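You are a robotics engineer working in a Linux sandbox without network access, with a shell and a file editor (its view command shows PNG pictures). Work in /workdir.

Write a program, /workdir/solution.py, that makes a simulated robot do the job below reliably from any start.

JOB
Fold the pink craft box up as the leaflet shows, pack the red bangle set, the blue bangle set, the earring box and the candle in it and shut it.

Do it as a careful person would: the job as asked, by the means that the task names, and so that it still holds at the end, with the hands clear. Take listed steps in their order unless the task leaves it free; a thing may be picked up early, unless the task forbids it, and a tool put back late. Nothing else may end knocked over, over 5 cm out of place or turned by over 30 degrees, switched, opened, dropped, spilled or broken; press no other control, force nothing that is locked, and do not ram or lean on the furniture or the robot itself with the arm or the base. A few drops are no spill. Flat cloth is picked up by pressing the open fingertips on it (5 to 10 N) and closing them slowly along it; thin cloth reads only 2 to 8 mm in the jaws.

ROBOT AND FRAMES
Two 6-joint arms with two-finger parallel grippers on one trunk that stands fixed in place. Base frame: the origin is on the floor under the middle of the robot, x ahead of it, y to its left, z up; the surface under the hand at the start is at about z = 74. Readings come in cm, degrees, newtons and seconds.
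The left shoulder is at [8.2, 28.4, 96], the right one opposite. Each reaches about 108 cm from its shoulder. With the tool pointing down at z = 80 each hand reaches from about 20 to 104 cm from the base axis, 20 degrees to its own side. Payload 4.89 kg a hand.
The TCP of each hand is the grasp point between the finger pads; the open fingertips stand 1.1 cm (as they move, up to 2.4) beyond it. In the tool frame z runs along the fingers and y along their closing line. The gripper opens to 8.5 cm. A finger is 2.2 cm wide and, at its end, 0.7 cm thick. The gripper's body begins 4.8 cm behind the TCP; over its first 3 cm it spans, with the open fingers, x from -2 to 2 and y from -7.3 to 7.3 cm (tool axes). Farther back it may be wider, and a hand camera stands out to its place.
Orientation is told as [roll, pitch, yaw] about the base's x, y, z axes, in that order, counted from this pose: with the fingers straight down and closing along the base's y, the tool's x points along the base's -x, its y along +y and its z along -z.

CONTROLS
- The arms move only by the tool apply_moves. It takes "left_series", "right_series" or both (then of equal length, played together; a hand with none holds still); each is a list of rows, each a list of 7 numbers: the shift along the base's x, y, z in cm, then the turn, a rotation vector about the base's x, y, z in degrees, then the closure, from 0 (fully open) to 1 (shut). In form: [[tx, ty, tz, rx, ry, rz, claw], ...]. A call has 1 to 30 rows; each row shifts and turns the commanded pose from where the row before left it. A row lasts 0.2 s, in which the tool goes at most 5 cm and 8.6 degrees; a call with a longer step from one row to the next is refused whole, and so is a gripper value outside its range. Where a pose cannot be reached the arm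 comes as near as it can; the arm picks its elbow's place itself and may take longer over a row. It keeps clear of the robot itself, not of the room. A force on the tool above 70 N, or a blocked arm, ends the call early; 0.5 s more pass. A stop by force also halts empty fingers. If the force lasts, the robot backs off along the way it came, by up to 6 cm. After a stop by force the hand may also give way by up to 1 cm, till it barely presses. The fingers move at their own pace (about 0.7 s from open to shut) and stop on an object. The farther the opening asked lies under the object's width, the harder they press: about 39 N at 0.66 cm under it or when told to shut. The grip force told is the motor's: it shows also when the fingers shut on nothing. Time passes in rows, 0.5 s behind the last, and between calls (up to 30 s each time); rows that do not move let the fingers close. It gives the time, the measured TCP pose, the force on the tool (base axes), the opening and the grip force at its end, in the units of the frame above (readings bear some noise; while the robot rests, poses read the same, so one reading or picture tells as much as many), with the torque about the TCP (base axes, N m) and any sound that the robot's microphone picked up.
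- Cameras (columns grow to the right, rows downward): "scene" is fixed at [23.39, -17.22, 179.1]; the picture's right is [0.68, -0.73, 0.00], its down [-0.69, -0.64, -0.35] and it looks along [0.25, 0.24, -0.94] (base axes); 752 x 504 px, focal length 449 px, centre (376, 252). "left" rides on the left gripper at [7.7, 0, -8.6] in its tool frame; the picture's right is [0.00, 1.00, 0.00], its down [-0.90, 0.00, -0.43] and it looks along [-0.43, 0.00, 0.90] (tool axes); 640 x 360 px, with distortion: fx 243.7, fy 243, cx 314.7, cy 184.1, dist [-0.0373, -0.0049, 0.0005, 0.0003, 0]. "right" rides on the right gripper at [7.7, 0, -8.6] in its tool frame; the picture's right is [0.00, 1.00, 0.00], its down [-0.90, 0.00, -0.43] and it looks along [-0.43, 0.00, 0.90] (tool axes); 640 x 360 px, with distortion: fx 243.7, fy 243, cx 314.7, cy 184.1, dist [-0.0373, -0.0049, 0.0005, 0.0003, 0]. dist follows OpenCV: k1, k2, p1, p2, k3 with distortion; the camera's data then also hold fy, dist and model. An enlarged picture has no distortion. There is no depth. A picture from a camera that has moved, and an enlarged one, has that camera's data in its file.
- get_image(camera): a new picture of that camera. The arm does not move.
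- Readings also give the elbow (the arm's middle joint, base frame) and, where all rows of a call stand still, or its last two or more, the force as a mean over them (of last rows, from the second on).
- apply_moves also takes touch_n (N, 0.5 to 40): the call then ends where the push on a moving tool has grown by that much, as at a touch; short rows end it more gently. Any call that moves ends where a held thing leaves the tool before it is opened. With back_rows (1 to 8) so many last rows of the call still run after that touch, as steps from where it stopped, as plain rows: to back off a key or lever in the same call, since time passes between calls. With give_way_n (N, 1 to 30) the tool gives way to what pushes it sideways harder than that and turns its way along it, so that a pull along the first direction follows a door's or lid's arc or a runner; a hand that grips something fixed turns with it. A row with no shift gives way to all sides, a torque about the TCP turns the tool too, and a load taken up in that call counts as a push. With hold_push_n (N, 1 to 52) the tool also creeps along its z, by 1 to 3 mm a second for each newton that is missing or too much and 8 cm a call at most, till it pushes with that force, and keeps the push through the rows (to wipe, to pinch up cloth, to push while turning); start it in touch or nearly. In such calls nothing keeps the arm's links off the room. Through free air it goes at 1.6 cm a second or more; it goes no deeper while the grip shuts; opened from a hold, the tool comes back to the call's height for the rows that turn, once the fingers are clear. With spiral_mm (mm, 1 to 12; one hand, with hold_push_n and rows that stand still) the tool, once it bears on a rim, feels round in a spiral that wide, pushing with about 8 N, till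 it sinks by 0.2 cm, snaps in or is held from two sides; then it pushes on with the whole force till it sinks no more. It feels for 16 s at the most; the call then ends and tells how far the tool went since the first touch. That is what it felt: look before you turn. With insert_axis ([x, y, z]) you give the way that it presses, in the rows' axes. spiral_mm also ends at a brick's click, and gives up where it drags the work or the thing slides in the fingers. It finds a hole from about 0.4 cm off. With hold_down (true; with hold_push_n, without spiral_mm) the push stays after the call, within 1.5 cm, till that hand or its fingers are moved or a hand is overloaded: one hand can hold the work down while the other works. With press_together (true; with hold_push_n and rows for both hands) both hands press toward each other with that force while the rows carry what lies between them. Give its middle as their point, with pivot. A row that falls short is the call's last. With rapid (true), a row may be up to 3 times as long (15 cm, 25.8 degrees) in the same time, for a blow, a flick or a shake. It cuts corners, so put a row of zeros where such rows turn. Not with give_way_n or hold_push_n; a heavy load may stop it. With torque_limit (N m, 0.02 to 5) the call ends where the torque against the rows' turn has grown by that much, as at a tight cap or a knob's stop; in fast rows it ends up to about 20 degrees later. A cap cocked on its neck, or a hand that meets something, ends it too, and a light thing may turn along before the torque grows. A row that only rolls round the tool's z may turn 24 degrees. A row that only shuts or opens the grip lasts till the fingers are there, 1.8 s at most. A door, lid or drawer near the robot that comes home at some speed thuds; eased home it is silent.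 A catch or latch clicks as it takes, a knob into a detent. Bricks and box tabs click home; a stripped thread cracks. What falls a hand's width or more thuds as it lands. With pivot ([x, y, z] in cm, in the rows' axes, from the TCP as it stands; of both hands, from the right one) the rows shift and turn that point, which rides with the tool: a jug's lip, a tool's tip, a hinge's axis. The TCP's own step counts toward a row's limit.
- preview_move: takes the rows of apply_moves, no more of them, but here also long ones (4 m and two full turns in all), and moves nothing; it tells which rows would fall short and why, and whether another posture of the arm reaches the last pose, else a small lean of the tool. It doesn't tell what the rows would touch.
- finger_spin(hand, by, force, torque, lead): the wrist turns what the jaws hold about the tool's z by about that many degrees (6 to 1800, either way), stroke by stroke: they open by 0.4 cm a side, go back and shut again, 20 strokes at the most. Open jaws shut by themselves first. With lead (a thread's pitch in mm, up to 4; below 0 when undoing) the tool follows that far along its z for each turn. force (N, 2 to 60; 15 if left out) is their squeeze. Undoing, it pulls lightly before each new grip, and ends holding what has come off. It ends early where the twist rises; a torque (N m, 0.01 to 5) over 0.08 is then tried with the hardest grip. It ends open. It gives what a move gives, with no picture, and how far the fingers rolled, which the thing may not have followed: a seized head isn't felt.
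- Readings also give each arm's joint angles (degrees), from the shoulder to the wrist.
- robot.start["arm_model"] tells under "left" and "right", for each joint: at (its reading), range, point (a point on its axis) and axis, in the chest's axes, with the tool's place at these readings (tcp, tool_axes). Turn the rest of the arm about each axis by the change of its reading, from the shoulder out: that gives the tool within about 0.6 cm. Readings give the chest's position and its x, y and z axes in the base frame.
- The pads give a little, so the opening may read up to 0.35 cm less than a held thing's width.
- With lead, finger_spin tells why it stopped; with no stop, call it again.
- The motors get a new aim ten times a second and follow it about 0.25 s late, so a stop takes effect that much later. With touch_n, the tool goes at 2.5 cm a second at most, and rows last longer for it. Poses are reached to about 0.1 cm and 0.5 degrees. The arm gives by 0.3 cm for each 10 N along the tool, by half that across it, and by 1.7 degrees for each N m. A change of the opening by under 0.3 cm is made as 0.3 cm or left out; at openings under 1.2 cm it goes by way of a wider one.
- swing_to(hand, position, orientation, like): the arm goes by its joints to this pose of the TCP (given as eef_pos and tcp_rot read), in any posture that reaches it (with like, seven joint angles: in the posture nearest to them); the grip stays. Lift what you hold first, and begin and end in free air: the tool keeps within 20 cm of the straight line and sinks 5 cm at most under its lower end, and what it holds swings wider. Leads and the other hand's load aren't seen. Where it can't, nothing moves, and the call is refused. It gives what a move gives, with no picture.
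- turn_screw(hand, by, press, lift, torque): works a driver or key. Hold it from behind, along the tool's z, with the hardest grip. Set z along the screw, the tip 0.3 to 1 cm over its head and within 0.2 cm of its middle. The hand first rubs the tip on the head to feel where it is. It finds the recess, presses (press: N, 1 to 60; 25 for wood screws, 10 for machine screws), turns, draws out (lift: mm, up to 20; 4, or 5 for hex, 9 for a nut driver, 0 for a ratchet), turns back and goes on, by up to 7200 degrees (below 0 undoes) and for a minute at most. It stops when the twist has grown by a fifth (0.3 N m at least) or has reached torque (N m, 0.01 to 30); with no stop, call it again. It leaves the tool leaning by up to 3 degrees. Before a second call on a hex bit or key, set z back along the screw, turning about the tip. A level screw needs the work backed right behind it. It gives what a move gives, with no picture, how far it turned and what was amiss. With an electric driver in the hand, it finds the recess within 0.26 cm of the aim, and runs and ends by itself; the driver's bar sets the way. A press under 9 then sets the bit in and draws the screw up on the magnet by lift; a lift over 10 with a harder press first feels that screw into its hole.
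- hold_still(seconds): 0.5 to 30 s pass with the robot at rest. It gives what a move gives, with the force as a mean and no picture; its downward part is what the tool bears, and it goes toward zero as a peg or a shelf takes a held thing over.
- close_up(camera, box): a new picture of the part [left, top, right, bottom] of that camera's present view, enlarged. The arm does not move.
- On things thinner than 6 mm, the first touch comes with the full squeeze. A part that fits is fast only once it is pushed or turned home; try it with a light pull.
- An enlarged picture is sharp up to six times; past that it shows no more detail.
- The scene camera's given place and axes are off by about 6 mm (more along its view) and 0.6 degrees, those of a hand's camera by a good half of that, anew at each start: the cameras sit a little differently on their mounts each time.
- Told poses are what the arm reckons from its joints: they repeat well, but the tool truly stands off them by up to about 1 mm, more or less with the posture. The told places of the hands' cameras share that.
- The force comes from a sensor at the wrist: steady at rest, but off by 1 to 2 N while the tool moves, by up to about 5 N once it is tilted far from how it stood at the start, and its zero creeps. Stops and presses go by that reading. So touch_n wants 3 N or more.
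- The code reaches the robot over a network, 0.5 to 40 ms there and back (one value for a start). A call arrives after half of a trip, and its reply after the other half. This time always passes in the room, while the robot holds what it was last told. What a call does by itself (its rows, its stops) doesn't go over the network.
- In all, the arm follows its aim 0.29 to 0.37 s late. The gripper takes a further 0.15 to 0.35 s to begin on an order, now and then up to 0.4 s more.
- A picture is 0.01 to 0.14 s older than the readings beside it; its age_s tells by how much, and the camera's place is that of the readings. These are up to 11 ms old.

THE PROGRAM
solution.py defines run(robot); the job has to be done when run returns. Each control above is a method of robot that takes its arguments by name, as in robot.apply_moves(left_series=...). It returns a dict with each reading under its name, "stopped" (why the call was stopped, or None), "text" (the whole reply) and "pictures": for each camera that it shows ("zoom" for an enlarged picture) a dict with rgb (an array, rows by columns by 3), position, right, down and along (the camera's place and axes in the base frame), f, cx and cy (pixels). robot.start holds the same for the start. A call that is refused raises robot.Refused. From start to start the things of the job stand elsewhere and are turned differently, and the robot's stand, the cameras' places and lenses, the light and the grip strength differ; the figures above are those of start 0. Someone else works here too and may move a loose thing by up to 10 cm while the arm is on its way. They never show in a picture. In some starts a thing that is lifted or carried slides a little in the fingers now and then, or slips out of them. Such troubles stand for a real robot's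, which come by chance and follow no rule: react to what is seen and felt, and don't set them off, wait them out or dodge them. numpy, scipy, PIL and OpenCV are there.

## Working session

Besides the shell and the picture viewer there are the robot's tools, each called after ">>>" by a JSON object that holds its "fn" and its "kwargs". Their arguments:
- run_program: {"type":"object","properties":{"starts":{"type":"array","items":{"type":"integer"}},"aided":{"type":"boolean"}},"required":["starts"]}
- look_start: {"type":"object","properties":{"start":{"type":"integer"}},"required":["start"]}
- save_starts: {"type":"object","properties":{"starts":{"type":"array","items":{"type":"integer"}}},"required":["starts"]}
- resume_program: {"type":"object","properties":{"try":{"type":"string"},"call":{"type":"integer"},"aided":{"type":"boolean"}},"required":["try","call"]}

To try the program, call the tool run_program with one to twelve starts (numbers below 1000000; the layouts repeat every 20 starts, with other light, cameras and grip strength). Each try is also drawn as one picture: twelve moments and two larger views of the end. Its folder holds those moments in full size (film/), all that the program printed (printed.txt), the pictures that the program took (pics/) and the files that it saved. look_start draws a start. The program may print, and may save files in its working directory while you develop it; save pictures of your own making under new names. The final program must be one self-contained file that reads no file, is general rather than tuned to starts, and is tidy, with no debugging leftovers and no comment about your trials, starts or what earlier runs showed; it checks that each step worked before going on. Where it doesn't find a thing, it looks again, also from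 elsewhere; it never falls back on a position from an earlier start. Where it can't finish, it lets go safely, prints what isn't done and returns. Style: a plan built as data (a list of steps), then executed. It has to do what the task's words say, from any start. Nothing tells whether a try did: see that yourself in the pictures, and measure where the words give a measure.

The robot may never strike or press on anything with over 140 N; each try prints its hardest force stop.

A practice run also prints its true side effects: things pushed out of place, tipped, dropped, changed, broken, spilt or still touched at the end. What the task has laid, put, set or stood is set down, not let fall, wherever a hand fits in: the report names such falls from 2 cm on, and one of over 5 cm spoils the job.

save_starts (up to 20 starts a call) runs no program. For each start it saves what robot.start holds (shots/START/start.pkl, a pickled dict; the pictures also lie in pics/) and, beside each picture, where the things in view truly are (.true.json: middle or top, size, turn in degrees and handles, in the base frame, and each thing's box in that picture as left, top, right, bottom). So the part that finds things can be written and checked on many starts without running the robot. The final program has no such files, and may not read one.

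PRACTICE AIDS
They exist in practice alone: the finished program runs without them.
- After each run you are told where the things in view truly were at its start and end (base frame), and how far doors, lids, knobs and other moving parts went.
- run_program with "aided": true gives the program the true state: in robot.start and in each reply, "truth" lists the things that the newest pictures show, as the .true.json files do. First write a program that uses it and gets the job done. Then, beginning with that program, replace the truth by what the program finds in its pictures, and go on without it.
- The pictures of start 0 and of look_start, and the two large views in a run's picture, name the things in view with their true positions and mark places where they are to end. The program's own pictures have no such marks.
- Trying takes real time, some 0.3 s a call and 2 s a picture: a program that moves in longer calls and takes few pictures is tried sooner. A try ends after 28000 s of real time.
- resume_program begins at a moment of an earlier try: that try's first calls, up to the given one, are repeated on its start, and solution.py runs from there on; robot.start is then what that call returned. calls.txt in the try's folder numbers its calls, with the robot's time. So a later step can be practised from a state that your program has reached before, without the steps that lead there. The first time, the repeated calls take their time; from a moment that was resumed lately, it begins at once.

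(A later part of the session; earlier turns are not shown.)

View /workdir/pics/m.png

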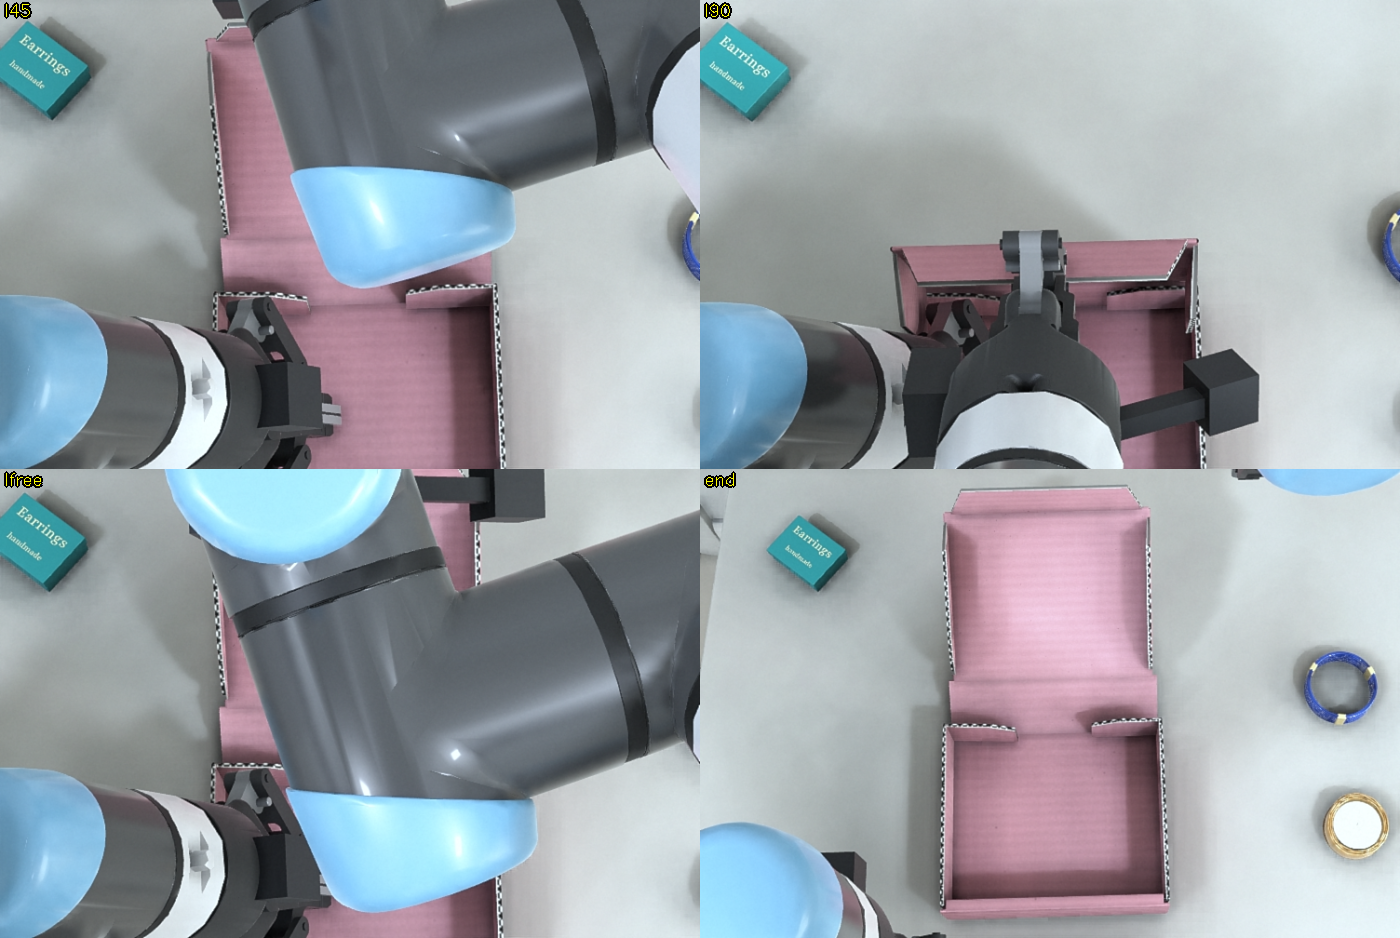

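```bash
cd /workdir; ls; ls dev runs; cat dev/lib.py
```

```text
dev
geo.py
pics
rect.py
runs
shots
solution.py
start0
summ.py
dev:
e1.py
e10.py
e11.py
e12.py
e2.py
e3.py
e4.py
e5.py
e6.py
e7.py
e8.py
e9.py
lib.py
mk.sh
mont.py
p.sh
rect.py

runs:
002_start0
003_start0
004_start15
005_start15
006_start5
007_start5
008_start5
009_start5
010_start5
011_start5
012_start5
013_start5
014_start5
015_start5
016_start5
017_start5
018_start5
019_start5
020_start5
021_start5
022_start5
023_start5
024_start5
025_start5
026_start5
import numpy as np, cv2, pickle
from scipy.spatial.transform import Rotation as Rot
np.set_printoptions(precision=2, suppress=True, linewidth=200)
R0=np.diag([-1.,1.,-1.])
def V(*a): return np.array(a,float)
def unit(v): v=np.asarray(v,float); return v/np.linalg.norm(v)
def rot(ax,deg): return Rot.from_rotvec(unit(ax)*np.radians(deg)).as_matrix()
X,Y,Z=np.eye(3)
class Bot:
    def __init__(s,robot):
        s.r=robot; s.last=robot.start; s.cmd={}; s.claw={}; s.n=0
        s.read={}
        s.take(robot.start)
        for h in('left','right'):
            s.sync(h); s.claw[h]=float(np.clip(1-s.read[h+'_gripper_width']/8.5,0,1))
            if s.claw[h]>.95: s.claw[h]=1.
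    def take(s,r):
        s.read.update(r); s.last=r
        for l in r.get('text','').split('\n'):
            if 'sound' in l or 'click' in l or 'hear' in l: print('SOUND',l)
    def pose(s,h):
        return np.array(s.read[h+'_eef_pos'],float), Rot.from_euler('xyz',s.read[h+'_tcp_rot'],degrees=True).as_matrix()@R0
    def sync(s,h): s.cmd[h]=s.pose(h)
    def path(s,paths,speed=4.,turn=8.,**kw):
        """paths: {hand:[(p,R,claw),...]} equal length; each leg is cut in rows"""
        hs=list(paths); rows={h:[] for h in hs}
        cur={h:(*s.cmd[h],s.claw[h]) for h in hs}
        for i in range(len(paths[hs[0]])):
            tg={}
            n=1
            for h in hs:
                p,R,c=paths[h][i]; p0,Ra,c0=cur[h]
                p=p0 if p is None else np.asarray(p,float); R=Ra if R is None else R; c=c0 if c is None else c
                rv=Rot.from_matrix(R@Ra.T).as_rotvec(degrees=True)
                tg[h]=(p-p0,rv,c); cur[h]=(p,R,c)
                n=max(n,int(np.ceil(np.linalg.norm(p-p0)/speed-1e-6)),int(np.ceil(np.linalg.norm(rv)/turn-1e-6)))
            for h in hs:
                d,rv,c=tg[h]; rows[h]+= [[*map(float,d/n),*map(float,rv/n),float(c)]]*n
        N=len(rows[hs[0]])
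        for a in range(0,N,30):
            r=s.r.apply_moves(**{h+'_series':rows[h][a:a+30] for h in hs},**kw); s.take(r)
            if r['stopped']:
                print('STOP',r['stopped'][:70] if 'changed by as' in r['stopped'] else r['stopped'])
                for h in hs: s.sync(h); s.claw[h]=cur[h][2]
                return r
        for h in hs: s.cmd[h]=cur[h][:2]; s.claw[h]=cur[h][2]
        return r
    def go(s,h,p=None,R=None,c=None,**kw): return s.path({h:[(p,R,c)]},**kw)
    def pic(s,cam,box=None,name=None):
        r=s.r.get_image(camera=cam) if box is None else s.r.close_up(camera=cam,box=[int(round(b)) for b in box])
        p=r['pictures'][cam if box is None else 'zoom']; s.truth=r.get('truth')
        if name: cv2.imwrite(name+'.png',p['rgb'][...,::-1]); pickle.dump(p,open(name+'.pkl','wb'))
        return p
def project(c,P):
    P=np.asarray(P,float)-c['position']; z=P@c['along']; x=P@c['right']/z; y=P@c['down']/z
    if 'dist' in c:
        k1,k2,p1,p2,k3=c['dist']; r2=x*x+y*y; g=1+k1*r2+k2*r2*r2+k3*r2**3
        x,y=x*g+2*p1*x*y+p2*(r2+2*x*x), y*g+p1*(r2+2*y*y)+2*p2*x*y
    return np.stack([c['cx']+c['f']*x,c['cy']+c.get('fy',c['f'])*y],-1)
class Frame:
    def __init__(s,o,yaw): s.o=V(o[0],o[1],74.); s.yaw=yaw; s.R=rot(Z,yaw)
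    def p(s,*a): return s.o+(np.asarray(a[0],float) if len(a)==1 else V(*a))@s.R.T
    def inv(s,p): return (np.asarray(p)-s.o)@s.R
def truth_frame(truth):
    b=[t for t in truth if t['name']=='pink craft box'][0]
    return Frame(b['centre'],b['yaw']+90)
def angles(truth):
    return {t['name'][15:]:t['now'] for t in truth if 'now' in t and t['name'].startswith('pink craft')}
def zoom_on(B,cam0,P,rad,name=None,cam='scene'):
    uv=project(cam0,P); d=np.linalg.norm(np.asarray(P)-cam0['position']); r=rad*cam0['f']/d
    H,W=cam0['rgb'].shape[:2]
    return B.pic(cam,[max(0,uv[0]-r*W/H),max(0,uv[1]-r),min(W,uv[0]+r*W/H),min(H,uv[1]+r)],name)
PIV={'right side':(0,-8.15),'left side':(0,8.15),'front wall':(-7.17,0),'back wall':(7.17,0),'lid':(11.66,0),'lid flap':(24.95,0),'left lid wing':(18.3,7.7),'right lid wing':(18.3,-7.7)}
def tiplen(c):
    w=8.5*(1-c); dy=w/2-.57
    return np.sqrt(5.75**2-dy*dy)-4.4+1.04
def show(B,*hs):
    for h in hs:
        print('   ',h,'t',B.read['clock'],'pos',np.array(B.read[h+'_eef_pos']),'cmd',B.cmd[h][0],'F',B.read[h+'_force'],B.last.get(h+'_mean force',''),'w',B.read[h+'_gripper_width'])
    t=[l for l in B.last['text'].split('\n') if not l.startswith(('left','right','chest','clock','stopped'))]
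    if t: print('   >>',t)
def state(B,F,name=None,at=(0,0,2),rad=14):
    zoom_on(B,B.sc,F.p(*at),rad,name)
    b=[t for t in B.truth if t['name']=='pink craft box']
    print(name,{k:v for k,v in angles(B.truth).items() if abs(v)>0},[(F.inv(t['centre']),t['yaw']+90,t['tilt']) for t in b])
def pad(c,side,x=0,back=0):
    """tool-frame point at the inner end edge of the finger on the tool's +y (side=1) or -y side"""
    return V(x,side*4.26*(1-c),tiplen(c)-back)
def hold(B,F,h,u,v,R,n=15):
    tl=tiplen(1)
    p=F.p(u,v,.3+.35)-R[:,2]*tl
    B.go(h,p+V(0,0,1.2),R,1)
    B.go(h,p+V(0,0,-1),speed=.3,touch_n=4)
    B.path({h:[(None,None,None)]*5},hold_push_n=n,hold_down=True,insert_axis=[0,0,-1]); show(B,h)
def fitF(B,F):
    """box frame from the truth"""
    A=[];P=[]
    for t in B.truth:
        n=t['name'][15:]
        if n in PIV and t['pivot'][2]<74.4: A.append(PIV[n]);P.append(t['pivot'][:2])
        if t['name']=='pink craft box': A.append((0,0));P.append(t['centre'][:2])
    if len(A)<3: print('no fit');return F
    A=np.array(A);P=np.array(P);a=A-A.mean(0);p=P-P.mean(0)
    y=np.arctan2((a[:,0]*p[:,1]-a[:,1]*p[:,0]).sum(),(a*p).sum());R=rot(Z,np.degrees(y))[:2,:2]
    return Frame(P.mean(0)-R@A.mean(0),np.degrees(y))
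def look(B,name=None,at=(0,0,2),rad=14):
    zoom_on(B,B.sc,B.F.p(*at),rad,name); B.F=fitF(B,B.F)
    b=[t for t in B.truth if t['name']=='pink craft box']
    print(name,{k.replace('right ','R').replace('left ','L'):v for k,v in angles(B.truth).items() if abs(v)>.5},B.F.o[:2],round(B.F.yaw,1),[t['tilt'] for t in b])
def ori(B,yaw=0,lean=(0,0,0),deg=0):
    """tool turned by yaw in the box frame, its body leaning towards lean"""
    R=rot(Z,yaw)@R0
    if deg: R=rot(np.cross(Z,unit(lean)),deg)@R
    return B.F.R@R
def at(B,p,R,off): return B.F.p(V(*p))-R@off
TIP=V(0,0,tiplen(1))
def tip(B,h,off=TIP):
    p,R=B.pose(h); return B.F.inv(p+R@off)
def rest(B,h,n=3): return B.path({h:[(None,None,None)]*n})
def press(B,h,u,v,R,n=30,z=.3):
    B.go(h,at(B,(u,v,7),R,TIP),R,1)
    B.go(h,at(B,(u,v,z+1.2),R,TIP),speed=2.5)
    B.go(h,at(B,(u,v,z-1),R,TIP),speed=.3,touch_n=4)
    B.path({h:[(None,None,None)]*6},hold_push_n=n,hold_down=True,insert_axis=[0,0,-1]); show(B,h)
def up(B,h,dz=8):
    B.sync(h); B.go(h,B.cmd[h][0]+V(0,0,dz),speed=2); B.sync(h)
def arc(H,e,r,th,n=0):
    t=np.radians(th); e=V(*e)
    return V(*H)+r*(np.cos(t)*e+np.sin(t)*Z)+n*(np.sin(t)*e-np.cos(t)*Z)
def pry(B,h,H,e,L,yaw,top=50,pre=.55):
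    c=.3; R=ori(B,yaw,e,4.5); side=np.sign((B.F.R@V(*e))@R[:,1]); off=pad(c,side)
    out=arc(H,e,L+.8,0); out[2]=0
    B.go(h,at(B,out+7*Z,R,off),R,c)
    B.go(h,at(B,out+.7*Z,R,off),speed=2.5)
    B.go(h,at(B,out-.5*Z,R,off),speed=.15,touch_n=3)
    z=tip(B,h,off)[2]-.03; H=V(H[0],H[1],z); print('table',z)
    B.go(h,at(B,out+z*Z,R,off))
    B.go(h,at(B,arc(H,e,L-pre+.1,0),R,off),speed=.3); show(B,h)
    B.path({h:[(at(B,arc(H,e,L-pre+.1,t),R,off),None,None) for t in np.arange(3,top+1,3)]}); show(B,h)
    B.go(h,at(B,arc(H,e,L+1.2,top-10),R,off),speed=.6)
def push(B,h,H,e,L,yaw,top,start=20,lean=15,wait=0):
    R=ori(B,yaw,e,lean); side=-np.sign((B.F.R@V(*e))@R[:,1]); off=V(0,side*.7,tiplen(1))
    r=L-1.1
    B.go(h,at(B,arc(H,e,L+1.5,0)+3.5*Z,R,off),R,1); rest(B,h)
    B.go(h,at(B,arc(H,e,L+1.,0)+.4*Z,R,off),speed=1)
    P=[]
    for t in np.arange(start,top+.1,5):
        if t<90: p=arc(H,e,L,t,.15)-1.1*Z*min(1,t/30)
        else: p=arc(H,e,r,t,.15)
        P.append((at(B,p,R,off),None,None))
    B.path({h:P},speed=.6); rest(B,h,3+int(wait*5)); show(B,h)
    return R,off,r
def unpush(B,h,H,e,R,off,r,top):
    P=[(at(B,arc(H,e,r,t,.15),R,off),None,None) for t in np.arange(top,top*.5,-10)]
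    B.path({h:P}); B.go(h,at(B,arc(H,e,r,top*.5,1.5),R,off),speed=1)
    B.go(h,B.cmd[h][0]+5*Z,speed=2)
def ear(B,h,su,sv,wall,top=150,r=4.):
    """fold the ear at the corner su,sv inwards"""
    w=np.radians(wall); upv=V(0,sv*np.cos(w),np.sin(w)); inn=V(0,-sv*np.sin(w),np.cos(w)); d0=V(su,0,0)
    H=V(su*6.85,sv*8.15,.15)+2.2*upv
    R=ori(B,0,(0,sv,0),90-wall)
    def P(t,gap=0):
        t=np.radians(t); d=np.cos(t)*d0+np.sin(t)*inn; n=np.sin(t)*d0-np.cos(t)*inn
        return H+r*d+n*(.15+gap+1.1*abs(np.sin(t))+.75*abs(np.cos(t)))
    B.go(h,at(B,P(0,1)+5*Z,R,TIP),R,1); B.go(h,at(B,P(0,1),R,TIP),speed=2)
    B.path({h:[(at(B,P(t),R,TIP),None,None) for t in np.arange(0,top+1,7.5)]}); rest(B,h,5); show(B,h)
    look(B,f'ear{su}{sv}')
    B.path({h:[(at(B,P(t),R,TIP),None,None) for t in np.arange(top,60,-15)]})
    B.go(h,B.cmd[h][0]+6*Z,speed=2)
def begin(robot):
    B=Bot(robot); B.sc=B.pic('scene'); B.F=truth_frame(B.truth); return B
def cw(w): return float(np.clip(1-w/8.52,0,1))
def roll_pt(Fa,ph,r,n):
    """point on the inner wall; Fa front angle, ph roll angle"""
    e=V(-1,0,0); H=V(-7.17,0,.15)
    T=arc(H,e,4.55,Fa); I=arc(T,e,.63,Fa+ph/2)
    return arc(I,e,r,Fa+ph,n)
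def pry2(B,h,H,e,L,yaw,top=50,n=11):
    """pry with the preload found by touch; returns with the finger still on the edge"""
    c=.3; R=ori(B,yaw,e,4.5); side=np.sign((B.F.R@V(*e))@R[:,1]); off=pad(c,side)
    out=arc(H,e,L+.8,0); out[2]=0
    B.go(h,at(B,out+7*Z,R,off),R,c)
    B.go(h,at(B,out+.7*Z,R,off),speed=2.5)
    B.go(h,at(B,out-.5*Z,R,off),speed=.15,touch_n=3)
    z=tip(B,h,off)[2]-.03; H=V(H[0],H[1],z)
    B.go(h,at(B,out+z*Z,R,off))
    B.go(h,at(B,arc(H,e,L-.9,0),R,off),speed=.2,touch_n=n); show(B,h)
    Lm=(tip(B,h,off)-H)@V(*e); f=(B.F.R.T@V(*B.read[h+'_force']))@V(*e); print('table',z,'edge',Lm,L,'f',f)
    r=Lm-.3
    B.path({h:[(at(B,arc(H,e,r,t),R,off),None,None) for t in np.arange(0,top+1,3)]}); show(B,h)
    return Lm
def ang(B): print('     ',{k:v for k,v in angles(B.truth).items() if abs(v)>.5})
def lookat(B,name,at=(0,0,2),rad=14):
    look(B,name,at,rad)
def fold(B,h,H,e,L,yaw,top,lean=15,wait=0,r=None,start=15):
    """push a pried panel over with the shut fingers"""
    R=ori(B,yaw,e,lean); side=-np.sign((B.F.R@V(*e))@R[:,1]); off=V(0,side*.7,tiplen(1))
    r=r or L-1.1
    B.go(h,at(B,arc(H,e,L+1.5,0)+3.5*Z,R,off),R,1); rest(B,h)
    B.go(h,at(B,arc(H,e,L+.8,0)+.25*Z,R,off),speed=1)
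    P=[]
    for t in np.arange(start,top+.1,5):
        p=arc(H,e,L,t,.15)-(L-r)*Z*min(1,t/30) if t<90 else arc(H,e,r,t,.15)
        p[2]=max(p[2],.35)
        P.append((at(B,p,R,off),None,None))
    B.path({h:P},speed=.6); rest(B,h,3+int(wait*5)); show(B,h)
    return R,off,r
def force(B,h):
    return B.F.R.T@V(*B.last.get(h+'_mean force',B.read[h+'_force']))
def pry3(B,h,H,e,L,yaw,top=60,n=13):
    c=.3; R=ori(B,yaw,e,4.5); side=np.sign((B.F.R@V(*e))@R[:,1]); off=pad(c,side); e=V(*e)
    out=arc(H,e,L+.8,0); out[2]=0
    B.go(h,at(B,out+7*Z,R,off),R,c)
    B.go(h,at(B,out+.7*Z,R,off),speed=2.5); f0=force(B,h)
    B.go(h,at(B,out-.5*Z,R,off),speed=.15,touch_n=3)
    z=tip(B,h,off)[2]-.03; H=V(H[0],H[1],z)
    r=L-.5
    for i in range(4):
        B.path({h:[(at(B,arc(H,e,r,0),R,off),None,None)]*2},speed=.4); f=(force(B,h)-f0)@e
        print('pre',r,f,(tip(B,h,off)-H)@e)
        if f>n-2: break
        r-=(n-f)/20
    Lm=(tip(B,h,off)-H)@e; H=H+(Lm-L)*e; r-=Lm-L
    P=[(at(B,arc(H,e,r,t),R,off),None,None) for t in np.arange(5,top+1,5)]
    B.path({h:P}); print('end',force(B,h)-f0)
    B.go(h,at(B,arc(H,e,L+1.2,top-10),R,off),speed=.6)
def chain(b,t,ph=0):
    """lid hinge, flap hinge, lid direction and outer normal, flap direction and outer normal"""
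    D=lambda a:V(np.cos(np.radians(a)),0,np.sin(np.radians(a)))
    Hl=V(7.17,0,.15)+4.49*D(b); return Hl,Hl+13.29*D(b+t),D(b+t),D(b+t-90),D(b+t+ph),D(b+t+ph-90)
```

```bash
cd /workdir; for f in e5 e7 e8 e9 e11 e10 e12; do echo "#### $f"; cat dev/$f.py; done
```

```text
#### e5
def run(robot):
    B=begin(robot); look(B)
    for h,o,sv in (('right','left',-1),('left','right',1)):
        B.go(h,B.F.p(0,sv*18,14),ori(B),1)
        press(B,o,0,-sv*4.5,ori(B,0,(0,-sv,0),22),32)
        H=(0,sv*8.15,.15); e=(0,sv,0)
        look(B)
        pry(B,h,H,e,4.55,0); look(B)
        R,off,r=push(B,h,H,e,4.55,0,130,wait=2); look(B,'over')
        unpush(B,h,H,e,R,off,r,130); look(B)
        for su in (-1,1): ear(B,h,su,sv,72,165); look(B)
        up(B,h,4); B.go(h,B.F.p(0,sv*22,16),ori(B)); up(B,o,10)
    B.go('right',B.F.p(0,-22,16),ori(B)); look(B,'end')
#### e7
def run(robot):
    B=begin(robot); look(B)
    h,o='right','left'
    B.path({k:[(at(B,(0,sv*12.5,9),ori(B,0,(0,sv,0),15),TIP),ori(B,0,(0,sv,0),15),1),(at(B,(0,sv*12.5,2.8),ori(B,0,(0,sv,0),15),TIP),None,1)] for k,sv in(('right',-1),('left',1))})
    B.path({k:[(at(B,(0,sv*8.9,3.2),ori(B,0,(0,sv,0),15),TIP),None,1)] for k,sv in(('right',-1),('left',1))},speed=.5)
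    B.path({k:[(at(B,(0,sv*11.5,3.2),ori(B,0,(0,sv,0),15),TIP),None,1),(at(B,(0,sv*12.5,10),ori(B,0,(0,sv,0),15),TIP),None,1)] for k,sv in(('right',-1),('left',1))},speed=1.5); look(B)
    B.go(h,B.F.p(-17,-3,12),ori(B,90))
    press(B,o,5.5,0,ori(B,-90,(1,.7,0),22),30)
    e=(-1,0,0); look(B)
    H=(-12.,0,.15)
    pry(B,h,H,e,4.65,90,top=78); 
    R=ori(B,90,e,4.5); side=np.sign((B.F.R@V(*e))@R[:,1])
    B.go(h,at(B,(-17.8,0,3.5),R,pad(.3,side)),speed=1.5); look(B,'pried',at=(-5,0,2))
    B.go(h,at(B,(-17.6,0,.45),R,pad(.3,side)),speed=1.5)
    P=[]
    for t in np.arange(15,88,4):
        c=cw(np.interp(t,[40,87],[6,1.6])); p=arc(H,e,4.65,t,.15); p[2]=max(.45,p[2]-np.interp(t,[55,87],[1.6,2.1]))
        R=ori(B,90,e,np.interp(t,[60,87],[4.5,0]))
        P.append((at(B,p,R,pad(c,side)),R,c))
    B.path({h:P}); show(B,h); look(B,'pried2',at=(-5,0,2))
    R=ori(B,90)
    B.go(h,at(B,(-12.1,0,2.7),R,TIP),R); B.go(h,None,None,1); rest(B,h,2); show(B,h); look(B,'grip',at=(-5,0,2))
    P=[]
    for a in np.arange(0,91,5):
        t=np.interp(a,[0,60,90],[90,90,110]); link=np.interp(a,[0,60,90],[65,92,115])
        A=arc((-7.17,0,.15),e,4.55,a); I=arc(A,e,.63,link); R=ori(B,90,(1,0,0),t-90)
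        P.append((at(B,arc(I,e,2.1,t),R,TIP),R,None))
    B.path({h:P[:7]}); show(B,h); look(B,'a30',at=(-5,0,2))
    B.path({h:P[7:13]}); show(B,h); look(B,'a60',at=(-5,0,2))
    B.path({h:P[13:]}); show(B,h); look(B,'a90',at=(-5,0,2))
    B.path({h:P[:9:-1]}); B.go(h,None,None,cw(3.8)); rest(B,h); up(B,h,4); look(B,'free',at=(-5,0,2))
    w=3.8; c=cw(w); R=ori(B,90,e,10); side=np.sign(B.F.R[:,0]@R[:,1]); o2=V(0,side*(w/2+.35),tiplen(c))
    B.go(h,at(B,(-14.5,0,10),R,o2),R,c); B.go(h,at(B,(-14.5,0,6.4),R,o2),speed=2)
    B.go(h,at(B,(-8,0,6.8),R,o2),speed=.8); show(B,h); look(B,'p8',at=(-5,0,2))
    P=[]
    for ph in np.arange(34,125,7.):
        R=ori(B,90,e,np.interp(ph,[20,60,90,120],[10,25,25,12])); P.append((at(B,roll_pt(90,ph,3.1,.45),R,o2),R,None))
    B.path({h:P[:4]},speed=.6); show(B,h); look(B,'r55',at=(-5,0,2)); B.pic(h,name='h55')
    B.path({h:P[4:8]},speed=.6); show(B,h); look(B,'r83',at=(-5,0,2)); B.pic(h,name='h83')
    B.path({h:P[8:]},speed=.6); show(B,h); look(B,'r118',at=(-5,0,2)); B.pic(h,name='h118')
    for w,z,a in ((3.2,2.6,8),(2.4,2,4),(1.6,1.6,0),(.8,1.5,0)):
        c=cw(w); R=ori(B,90,e,a)
        B.go(h,at(B,(-7.32,0,z),R,pad(c,-side)),R,c,speed=.4); rest(B,h); show(B,h); B.pic(h,name=f'w{w}'); ang(B)
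    B.go(h,None,None,cw(3)); rest(B,h); up(B,h,8); look(B,'end',at=(-5,0,2)); B.pic(h,name='hend')
#### e8
def run(robot):
    B=begin(robot); look(B)
    h,o='right','left'; e=(-1,0,0)
    up(B,o,6)
    R=ori(B,-180,(1,0,0),8); off=V(0,0,tiplen(0))
    B.go(o,at(B,(6.9,0,9),R,off),R,0); B.go(o,at(B,(6.9,0,5.8),R,off),speed=2)
    B.go(o,at(B,(6.9,0,4.6),R,off),speed=.4); show(B,o); B.pic(o,name='ears0'); ang(B)
    B.path({o:[(None,None,None)]*10},hold_push_n=22,hold_down=True,insert_axis=[0,0,-1]); show(B,o); B.pic(o,name='ears1'); look(B); print(tip(B,o,off))
    w=3.8; c=cw(w); R=ori(B,90,e,10); side=np.sign(B.F.R[:,0]@R[:,1]); o2=V(0,side*(w/2+.35),tiplen(c))
    B.go(h,at(B,(-14.5,0,10),R,o2),R,c); B.go(h,at(B,(-14.5,0,6.4),R,o2),speed=2)
    B.go(h,at(B,(-8,0,6.8),R,o2),speed=.8); show(B,h); look(B,'p8',at=(-5,0,2))
    P=[]
    for ph in np.arange(34,125,7.):
        R=ori(B,90,e,np.interp(ph,[20,60,90,120],[10,25,25,12])); P.append((at(B,roll_pt(90,ph,3.1,.45),R,o2),R,None))
    B.path({h:P[:4]},speed=.6); show(B,h); look(B,'r55',at=(-5,0,2)); B.pic(h,name='h55')
    B.path({h:P[4:8]},speed=.6); show(B,h); look(B,'r83',at=(-5,0,2)); B.pic(h,name='h83')
    B.path({h:P[8:]},speed=.6); show(B,h); look(B,'r118',at=(-5,0,2)); B.pic(h,name='h118')
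    for w,z,a in ((3.2,2.6,8),(2.4,2,4),(1.6,1.6,0),(.8,1.5,0)):
        c=cw(w); R=ori(B,90,e,a)
        B.go(h,at(B,(-7.32,0,z),R,pad(c,-side)),R,c,speed=.4); rest(B,h); show(B,h); B.pic(o,name=f'w{w}'); ang(B)
    B.go(h,None,None,cw(3)); rest(B,h); up(B,h,8); look(B,'end',at=(-5,0,2)); B.pic(h,name='hend')
    up(B,o,8); look(B,'end2',at=(-5,0,2))
#### e9
def run(robot):
    B=begin(robot); look(B)
    h,o='right','left'; e=(-1,0,0)
    R=ori(B,90,e,0); side=np.sign(B.F.R[:,0]@R[:,1])
    B.claw[h]=cw(.5)
    B.go(h,at(B,(-6.85,0,2.3),R,TIP),R,cw(.5),turn=2); rest(B,h); show(B,h); B.pic(o); ang(B); print(B.read[h+'_finger_force'])
    for i in range(5):
        B.go(h,B.cmd[h][0]-.5*Z,speed=.2); rest(B,h); show(B,h); B.pic(o); ang(B); print(B.read[h+'_finger_force'])
        if B.read[h+'_force'][2]>48: break
    B.sync(h); B.go(h,None,None,cw(3)); rest(B,h); up(B,h,8); look(B,'end',at=(-5,0,2)); B.pic(h,name='hend')
    up(B,o,8); look(B,'end2',at=(-5,0,2))
#### e11
def run(robot):
    B=begin(robot); look(B)
    h,o='right','left'; e=(-1,0,0)
    B.go(h,B.F.p(-8,-14,14),ori(B,90,(0,-1,0),15))
    R=ori(B,-180,(1,0,0),15); B.go(o,B.F.p(-3,0,7),R)
    c=B.pic(o,name='in0'); zoom_on(B,c,B.F.p(-6.5,4.5,.5),2.5,'in1',cam=o)
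    B.go(o,B.F.p(-3,6,14),ori(B,-90,(0,1,0),25),1)
    R=ori(B,90,(0,-1,0),12)
    B.go(h,at(B,(-6.85,-3,8),R,TIP),R,cw(2.5)); B.go(h,at(B,(-6.85,-3,1.8),R,TIP),speed=1.5); B.go(h,None,None,cw(.3)); rest(B,h); show(B,h); look(B,at=(-5,0,2))
    R=ori(B,-90,(0,1,0),25); off=V(0,0,tiplen(1))
    B.go(o,at(B,(-6.6,5.5,7),R,TIP),R,1); B.go(o,at(B,(-6.6,5.5,5.6),R,TIP),speed=1)
    for i in range(4):
        B.go(o,B.cmd[o][0]-.5*Z,speed=.2); rest(B,o); show(B,o); B.pic(h); ang(B)
    B.go(h,None,None,cw(2.5)); rest(B,h); show(B,o); B.pic(h); ang(B)
    up(B,o,6); up(B,h,8); B.go(h,B.F.p(-8,-14,14),ori(B,90,(0,-1,0),15)); look(B,'end',at=(-5,0,2))
    R=ori(B,-170,(1,0,0),15); B.go(o,B.F.p(-3,0,14),R); B.go(o,B.F.p(-3,0,7),R)
    c=B.pic(o,name='in2'); zoom_on(B,c,B.F.p(-6.5,4.5,.5),2.5,'in3',cam=o)
#### e10
def run(robot):
    B=begin(robot); look(B)
    h,o='right','left'
    B.go(o,B.F.p(6,10,18),ori(B,-90)); B.go(o,B.F.p(14,14,18),ori(B,0))
    R=ori(B,90)
    B.go(h,at(B,(-6.85,0,8),R,TIP),R,cw(2.5)); B.go(h,at(B,(-6.85,0,2.5),R,TIP),speed=2); B.go(h,None,None,cw(.5)); rest(B,h)
    B.go(h,at(B,(-11.85,0,2.5),R,TIP),speed=1); B.go(h,None,None,cw(2.5)); rest(B,h); up(B,h,8); look(B,'drag',at=(0,0,2))
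    for h,o,sv in (('right','left',-1),('left','right',1)):
        B.go(h,B.F.p(19.5,sv*16,14),ori(B),1)
        press(B,o,19.5,-sv*4.,ori(B,0,(0,-sv,0),22),32)
        H=(19.5,sv*7.7,.15); e=(0,sv,0)
        look(B,at=(10,0,0)); look(B,at=(19,0,0))
        pry(B,h,H,e,3.75,0,top=70); look(B,at=(19,0,0))
        R,off,r=fold(B,h,H,e,3.75,0,175,wait=1); look(B,f'over{sv}',at=(19,0,0))
        unpush(B,h,H,e,R,off,r,170); look(B,at=(19,0,0))
        up(B,h,4); B.go(h,B.F.p(19,sv*20,16),ori(B)); up(B,o,10); look(B,at=(10,0,0))
    h,o='right','left'
    B.go(h,B.F.p(26,-3,14),ori(B,90),1)
    press(B,o,13.5,0,ori(B,-90,(-1,.7,0),22),30); look(B,at=(10,0,0))
    H=(24.95,0,.15); e=(1,0,0)
    pry(B,h,H,e,3.8,90,top=70); look(B,at=(19,0,0))
    R,off,r=fold(B,h,H,e,3.8,90,125,wait=1,lean=10); look(B,'overf',at=(19,0,0))
    unpush(B,h,H,e,R,off,r,125); look(B,'flap',at=(19,0,0)); up(B,o,10); B.go(h,B.F.p(19,-20,16),ori(B)); look(B,'end',at=(12,0,0),rad=18)
#### e12
def run(robot):
    B=begin(robot); look(B,at=(10,0,0))
    h,o,sv='right','left',-1
    B.go(h,B.F.p(19.5,sv*16,14),ori(B),1)
    press(B,o,19.5,-sv*3.,ori(B,-90,(0,-sv,0),22),38)
    H=(19.5,sv*7.7,.15); e=(0,sv,0)
    look(B,at=(19,0,0))
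    pry3(B,h,H,e,3.75,0); look(B,at=(19,0,0))
    R,off,r=fold(B,h,H,e,3.75,0,175,wait=0); look(B,f'over{sv}',at=(19,0,0))
    unpush(B,h,H,e,R,off,r,170); look(B,at=(19,0,0))
    up(B,h,4); B.go(h,B.F.p(24,sv*10,14),ori(B,90)); up(B,o,10); look(B,at=(10,0,0))
    press(B,o,0,2,ori(B,-90,(-.3,1,0),25),25); look(B,at=(10,0,0))
    def P(b,t,a):
        Hl,Hf,d,n,df,nf=chain(b,t,a-b-t); R=ori(B,90,(1,0,0),90-a)
        return at(B,Hf+1.6*df,R,TIP),R,None
    p,R,_=P(0,0,70); B.go(h,p-5*R[:,2],R,cw(3)); B.go(h,p,speed=1.5); B.go(h,None,None,1); rest(B,h); show(B,h)
    Q=[P(b,b/12,np.interp(b,[0,90],[70,135])) for b in np.arange(0,91,4.5)]
    B.path({h:Q[:11]}); show(B,h); look(B,'l45',at=(10,0,4))
    B.path({h:Q[11:]}); show(B,h); look(B,'l90',at=(10,0,4))
    B.path({h:Q[:10:-2]}); B.go(h,None,None,cw(4)); rest(B,h); p,R=B.cmd[h]; B.go(h,p-5*R[:,2],speed=2); look(B,'lfree',at=(10,0,4))
    up(B,o,10); B.go(o,B.F.p(-12,12,14),ori(B,0)); B.go(h,B.F.p(22,-14,22),ori(B,90)); look(B,'end',at=(8,0,4),rad=18)
```

```bash
cd /workdir; ls runs/026_start5 runs/026_start5/pics | head -60; tail -5 runs/026_start5/calls.txt; cat runs/026_start5/printed.txt | tail -20; cat dev/mk.sh dev/p.sh dev/mont.py
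```

```text
runs/026_start5:
calls.txt
end.pkl
end.png
film
film.png
l45.pkl
l45.png
l90.pkl
l90.png
lfree.pkl
lfree.png
over-1.pkl
over-1.png
pics
printed.txt
solution.py

runs/026_start5/pics:
375_scene.json
375_scene.png
376_zoom.json
376_zoom.png
382_zoom.json
382_zoom.png
390_zoom.json
390_zoom.png
398_zoom.json
398_zoom.png
402_zoom.json
402_zoom.png
406_zoom.json
406_zoom.png
411_zoom.json
411_zoom.png
418_zoom.json
418_zoom.png
420_zoom.json
420_zoom.png
425_zoom.json
425_zoom.png
429_zoom.json
429_zoom.png
372 503.3 s close_up
373 505.0 s apply_moves
374 508.0 s apply_moves
375 509.6 s apply_moves
376 509.6 s close_up
None {'Llid wing': 96.6, 'lid flap': 66.5, 'Lback ear': 92.3, 'Rlid wing': 6.5, 'Rback ear': 90.2, 'Lside': 89.3, 'Rside': 89.3} [45.39 -9.53] 4.2 [0]
STOP stopped in row 6 (right hand): the force on the tool changed by as muc
pre 3.25 10.622826528256905 3.5637982784629836
pre 3.131141326412845 13.293775330564012 3.5275154489877503
end [ 0.44 -6.35  2.2 ]
None {'Llid wing': 96.6, 'Rlid wing': 30.3, 'lid flap': 66.5, 'Lback ear': 92.3, 'Rback ear': 90.2, 'Rside': 89.3, 'Lside': 89.3} [45.43 -9.53] 4.2 [0]
    right t 469.6 pos [ 65.37 -14.35  76.9 ] cmd [ 65.34 -14.46  76.63] F [-1.6, -2.0, 6.5] [-1.42, -2.14, 6.68] w 0.0
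over-1 {'Rlid wing': 171.9, 'Llid wing': 96.5, 'lid flap': 66.5, 'Rback ear': 90.2, 'Lback ear': 92.3, 'Rside': 89.2, 'Lside': 89.2} [45.48 -9.52] 4.0 [0]
None {'Llid wing': 96.5, 'lid flap': 66.5, 'Rlid wing': 93.1, 'Lback ear': 92.3, 'Rback ear': 90.2, 'Lside': 89.2, 'Rside': 89.2} [45.49 -9.53] 4.0 [0]
None {'Llid wing': 96.5, 'lid flap': 66.5, 'Rlid wing': 93.1, 'Lback ear': 92.3, 'Rback ear': 90.2, 'Lside': 89.2, 'Rside': 89.2} [45.49 -9.53] 4.2 [0]
STOP stopped in row 5 (left hand): the force on the tool changed by as much
    left t 487.0 pos [45.06 -6.61 76.91] cmd [45.07 -6.62 77.  ] F [-3.6, 2.3, 24.1] [-3.34, 2.22, 20.78] w 0.0
None {'Lside': 89.2, 'inner wall': 88.7, 'Lback ear': 92.3, 'wall top': 90.4, 'front wall': 89.3, 'Rback ear': 90.2, 'Rside': 89.2, 'Rlid wing': 93.1, 'lid flap': 66.5} [45.49 -9.52] 4.0 [0]
    right t 492.4 pos [71.69 -7.69 77.9 ] cmd [71.73 -7.67 77.87] F [1.2, 1.2, 0.1] [0.95, 0.6, -0.1] w 0.29
    right t 495.2 pos [63.67 -8.3  91.14] cmd [63.69 -8.24 91.18] F [-0.3, -1.7, -2.2]  w 0.29
l45 {'lid flap': 52.5, 'Lside': 89.2, 'inner wall': 88.7, 'Lback ear': 92.3, 'wall top': 90.4, 'front wall': 89.3, 'lid': 10.9, 'back wall': 39.7, 'Rback ear': 90.2, 'Rside': 89.2} [45.5  -9.52] 4.1 [0]
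    right t 497.8 pos [48.09 -9.45 94.57] cmd [48.12 -9.34 94.62] F [3.0, 1.3, -2.2]  w 0.29
l90 {'lid flap': 37.8, 'Lside': 89.2, 'inner wall': 88.8, 'Lback ear': 92.3, 'wall top': 90.3, 'front wall': 89.3, 'back wall': 88.6, 'lid': 9.4, 'Llid wing': 93.8, 'Rback ear': 90.2} [45.54 -9.58] 3.9 [0]
lfree {'Lside': 89.2, 'inner wall': 88.8, 'Lback ear': 92.3, 'wall top': 90.3, 'front wall': 89.3, 'back wall': 34.6, 'Rback ear': 90.2, 'Rside': 89.2, 'lid flap': 54.7} [45.54 -9.58] 3.9 [0]
end {'wall top': 90.3, 'Rlid wing': 93.1, 'Lside': 89.2, 'lid flap': 54.7, 'front wall': 89.3, 'inner wall': 88.8, 'Lback ear': 92.3, 'Rside': 89.2, 'Rback ear': 90.2} [45.54 -9.56] 3.8 [0]
#!/bin/bash
cd /workdir; cat dev/lib.py "$@" > solution.py
#!/bin/bash
# print the newest run's output
cd /workdir; d=$(ls -d runs/* | tail -1); echo $d; date; cat $d/printed.txt | sed -e "s/[']//g" | tail -${1:-80}
import sys,cv2,numpy as np
out=sys.argv[1]; n=int(sys.argv[2]); w=int(sys.argv[3]); fs=sys.argv[4:]
ims=[]
for f in fs:
    im=cv2.imread(f); s=w/im.shape[1]; im=cv2.resize(im,(w,int(im.shape[0]*s)),interpolation=cv2.INTER_AREA if s<1 else cv2.INTER_CUBIC)
    cv2.putText(im,f.split('/')[-1][:-4],(4,16),0,.55,(0,0,0),3);cv2.putText(im,f.split('/')[-1][:-4],(4,16),0,.55,(0,255,255),1); ims.append(im)
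rows=[]
for i in range(0,len(ims),n):
    r=ims[i:i+n]; h=max(x.shape[0] for x in r)
    r=[np.pad(x,((0,h-x.shape[0]),(0,0),(0,0))) for x in r]+[np.zeros((h,w,3),np.uint8)]*(n-len(r))
    rows.append(np.hstack(r))
cv2.imwrite(out,np.vstack(rows))
```

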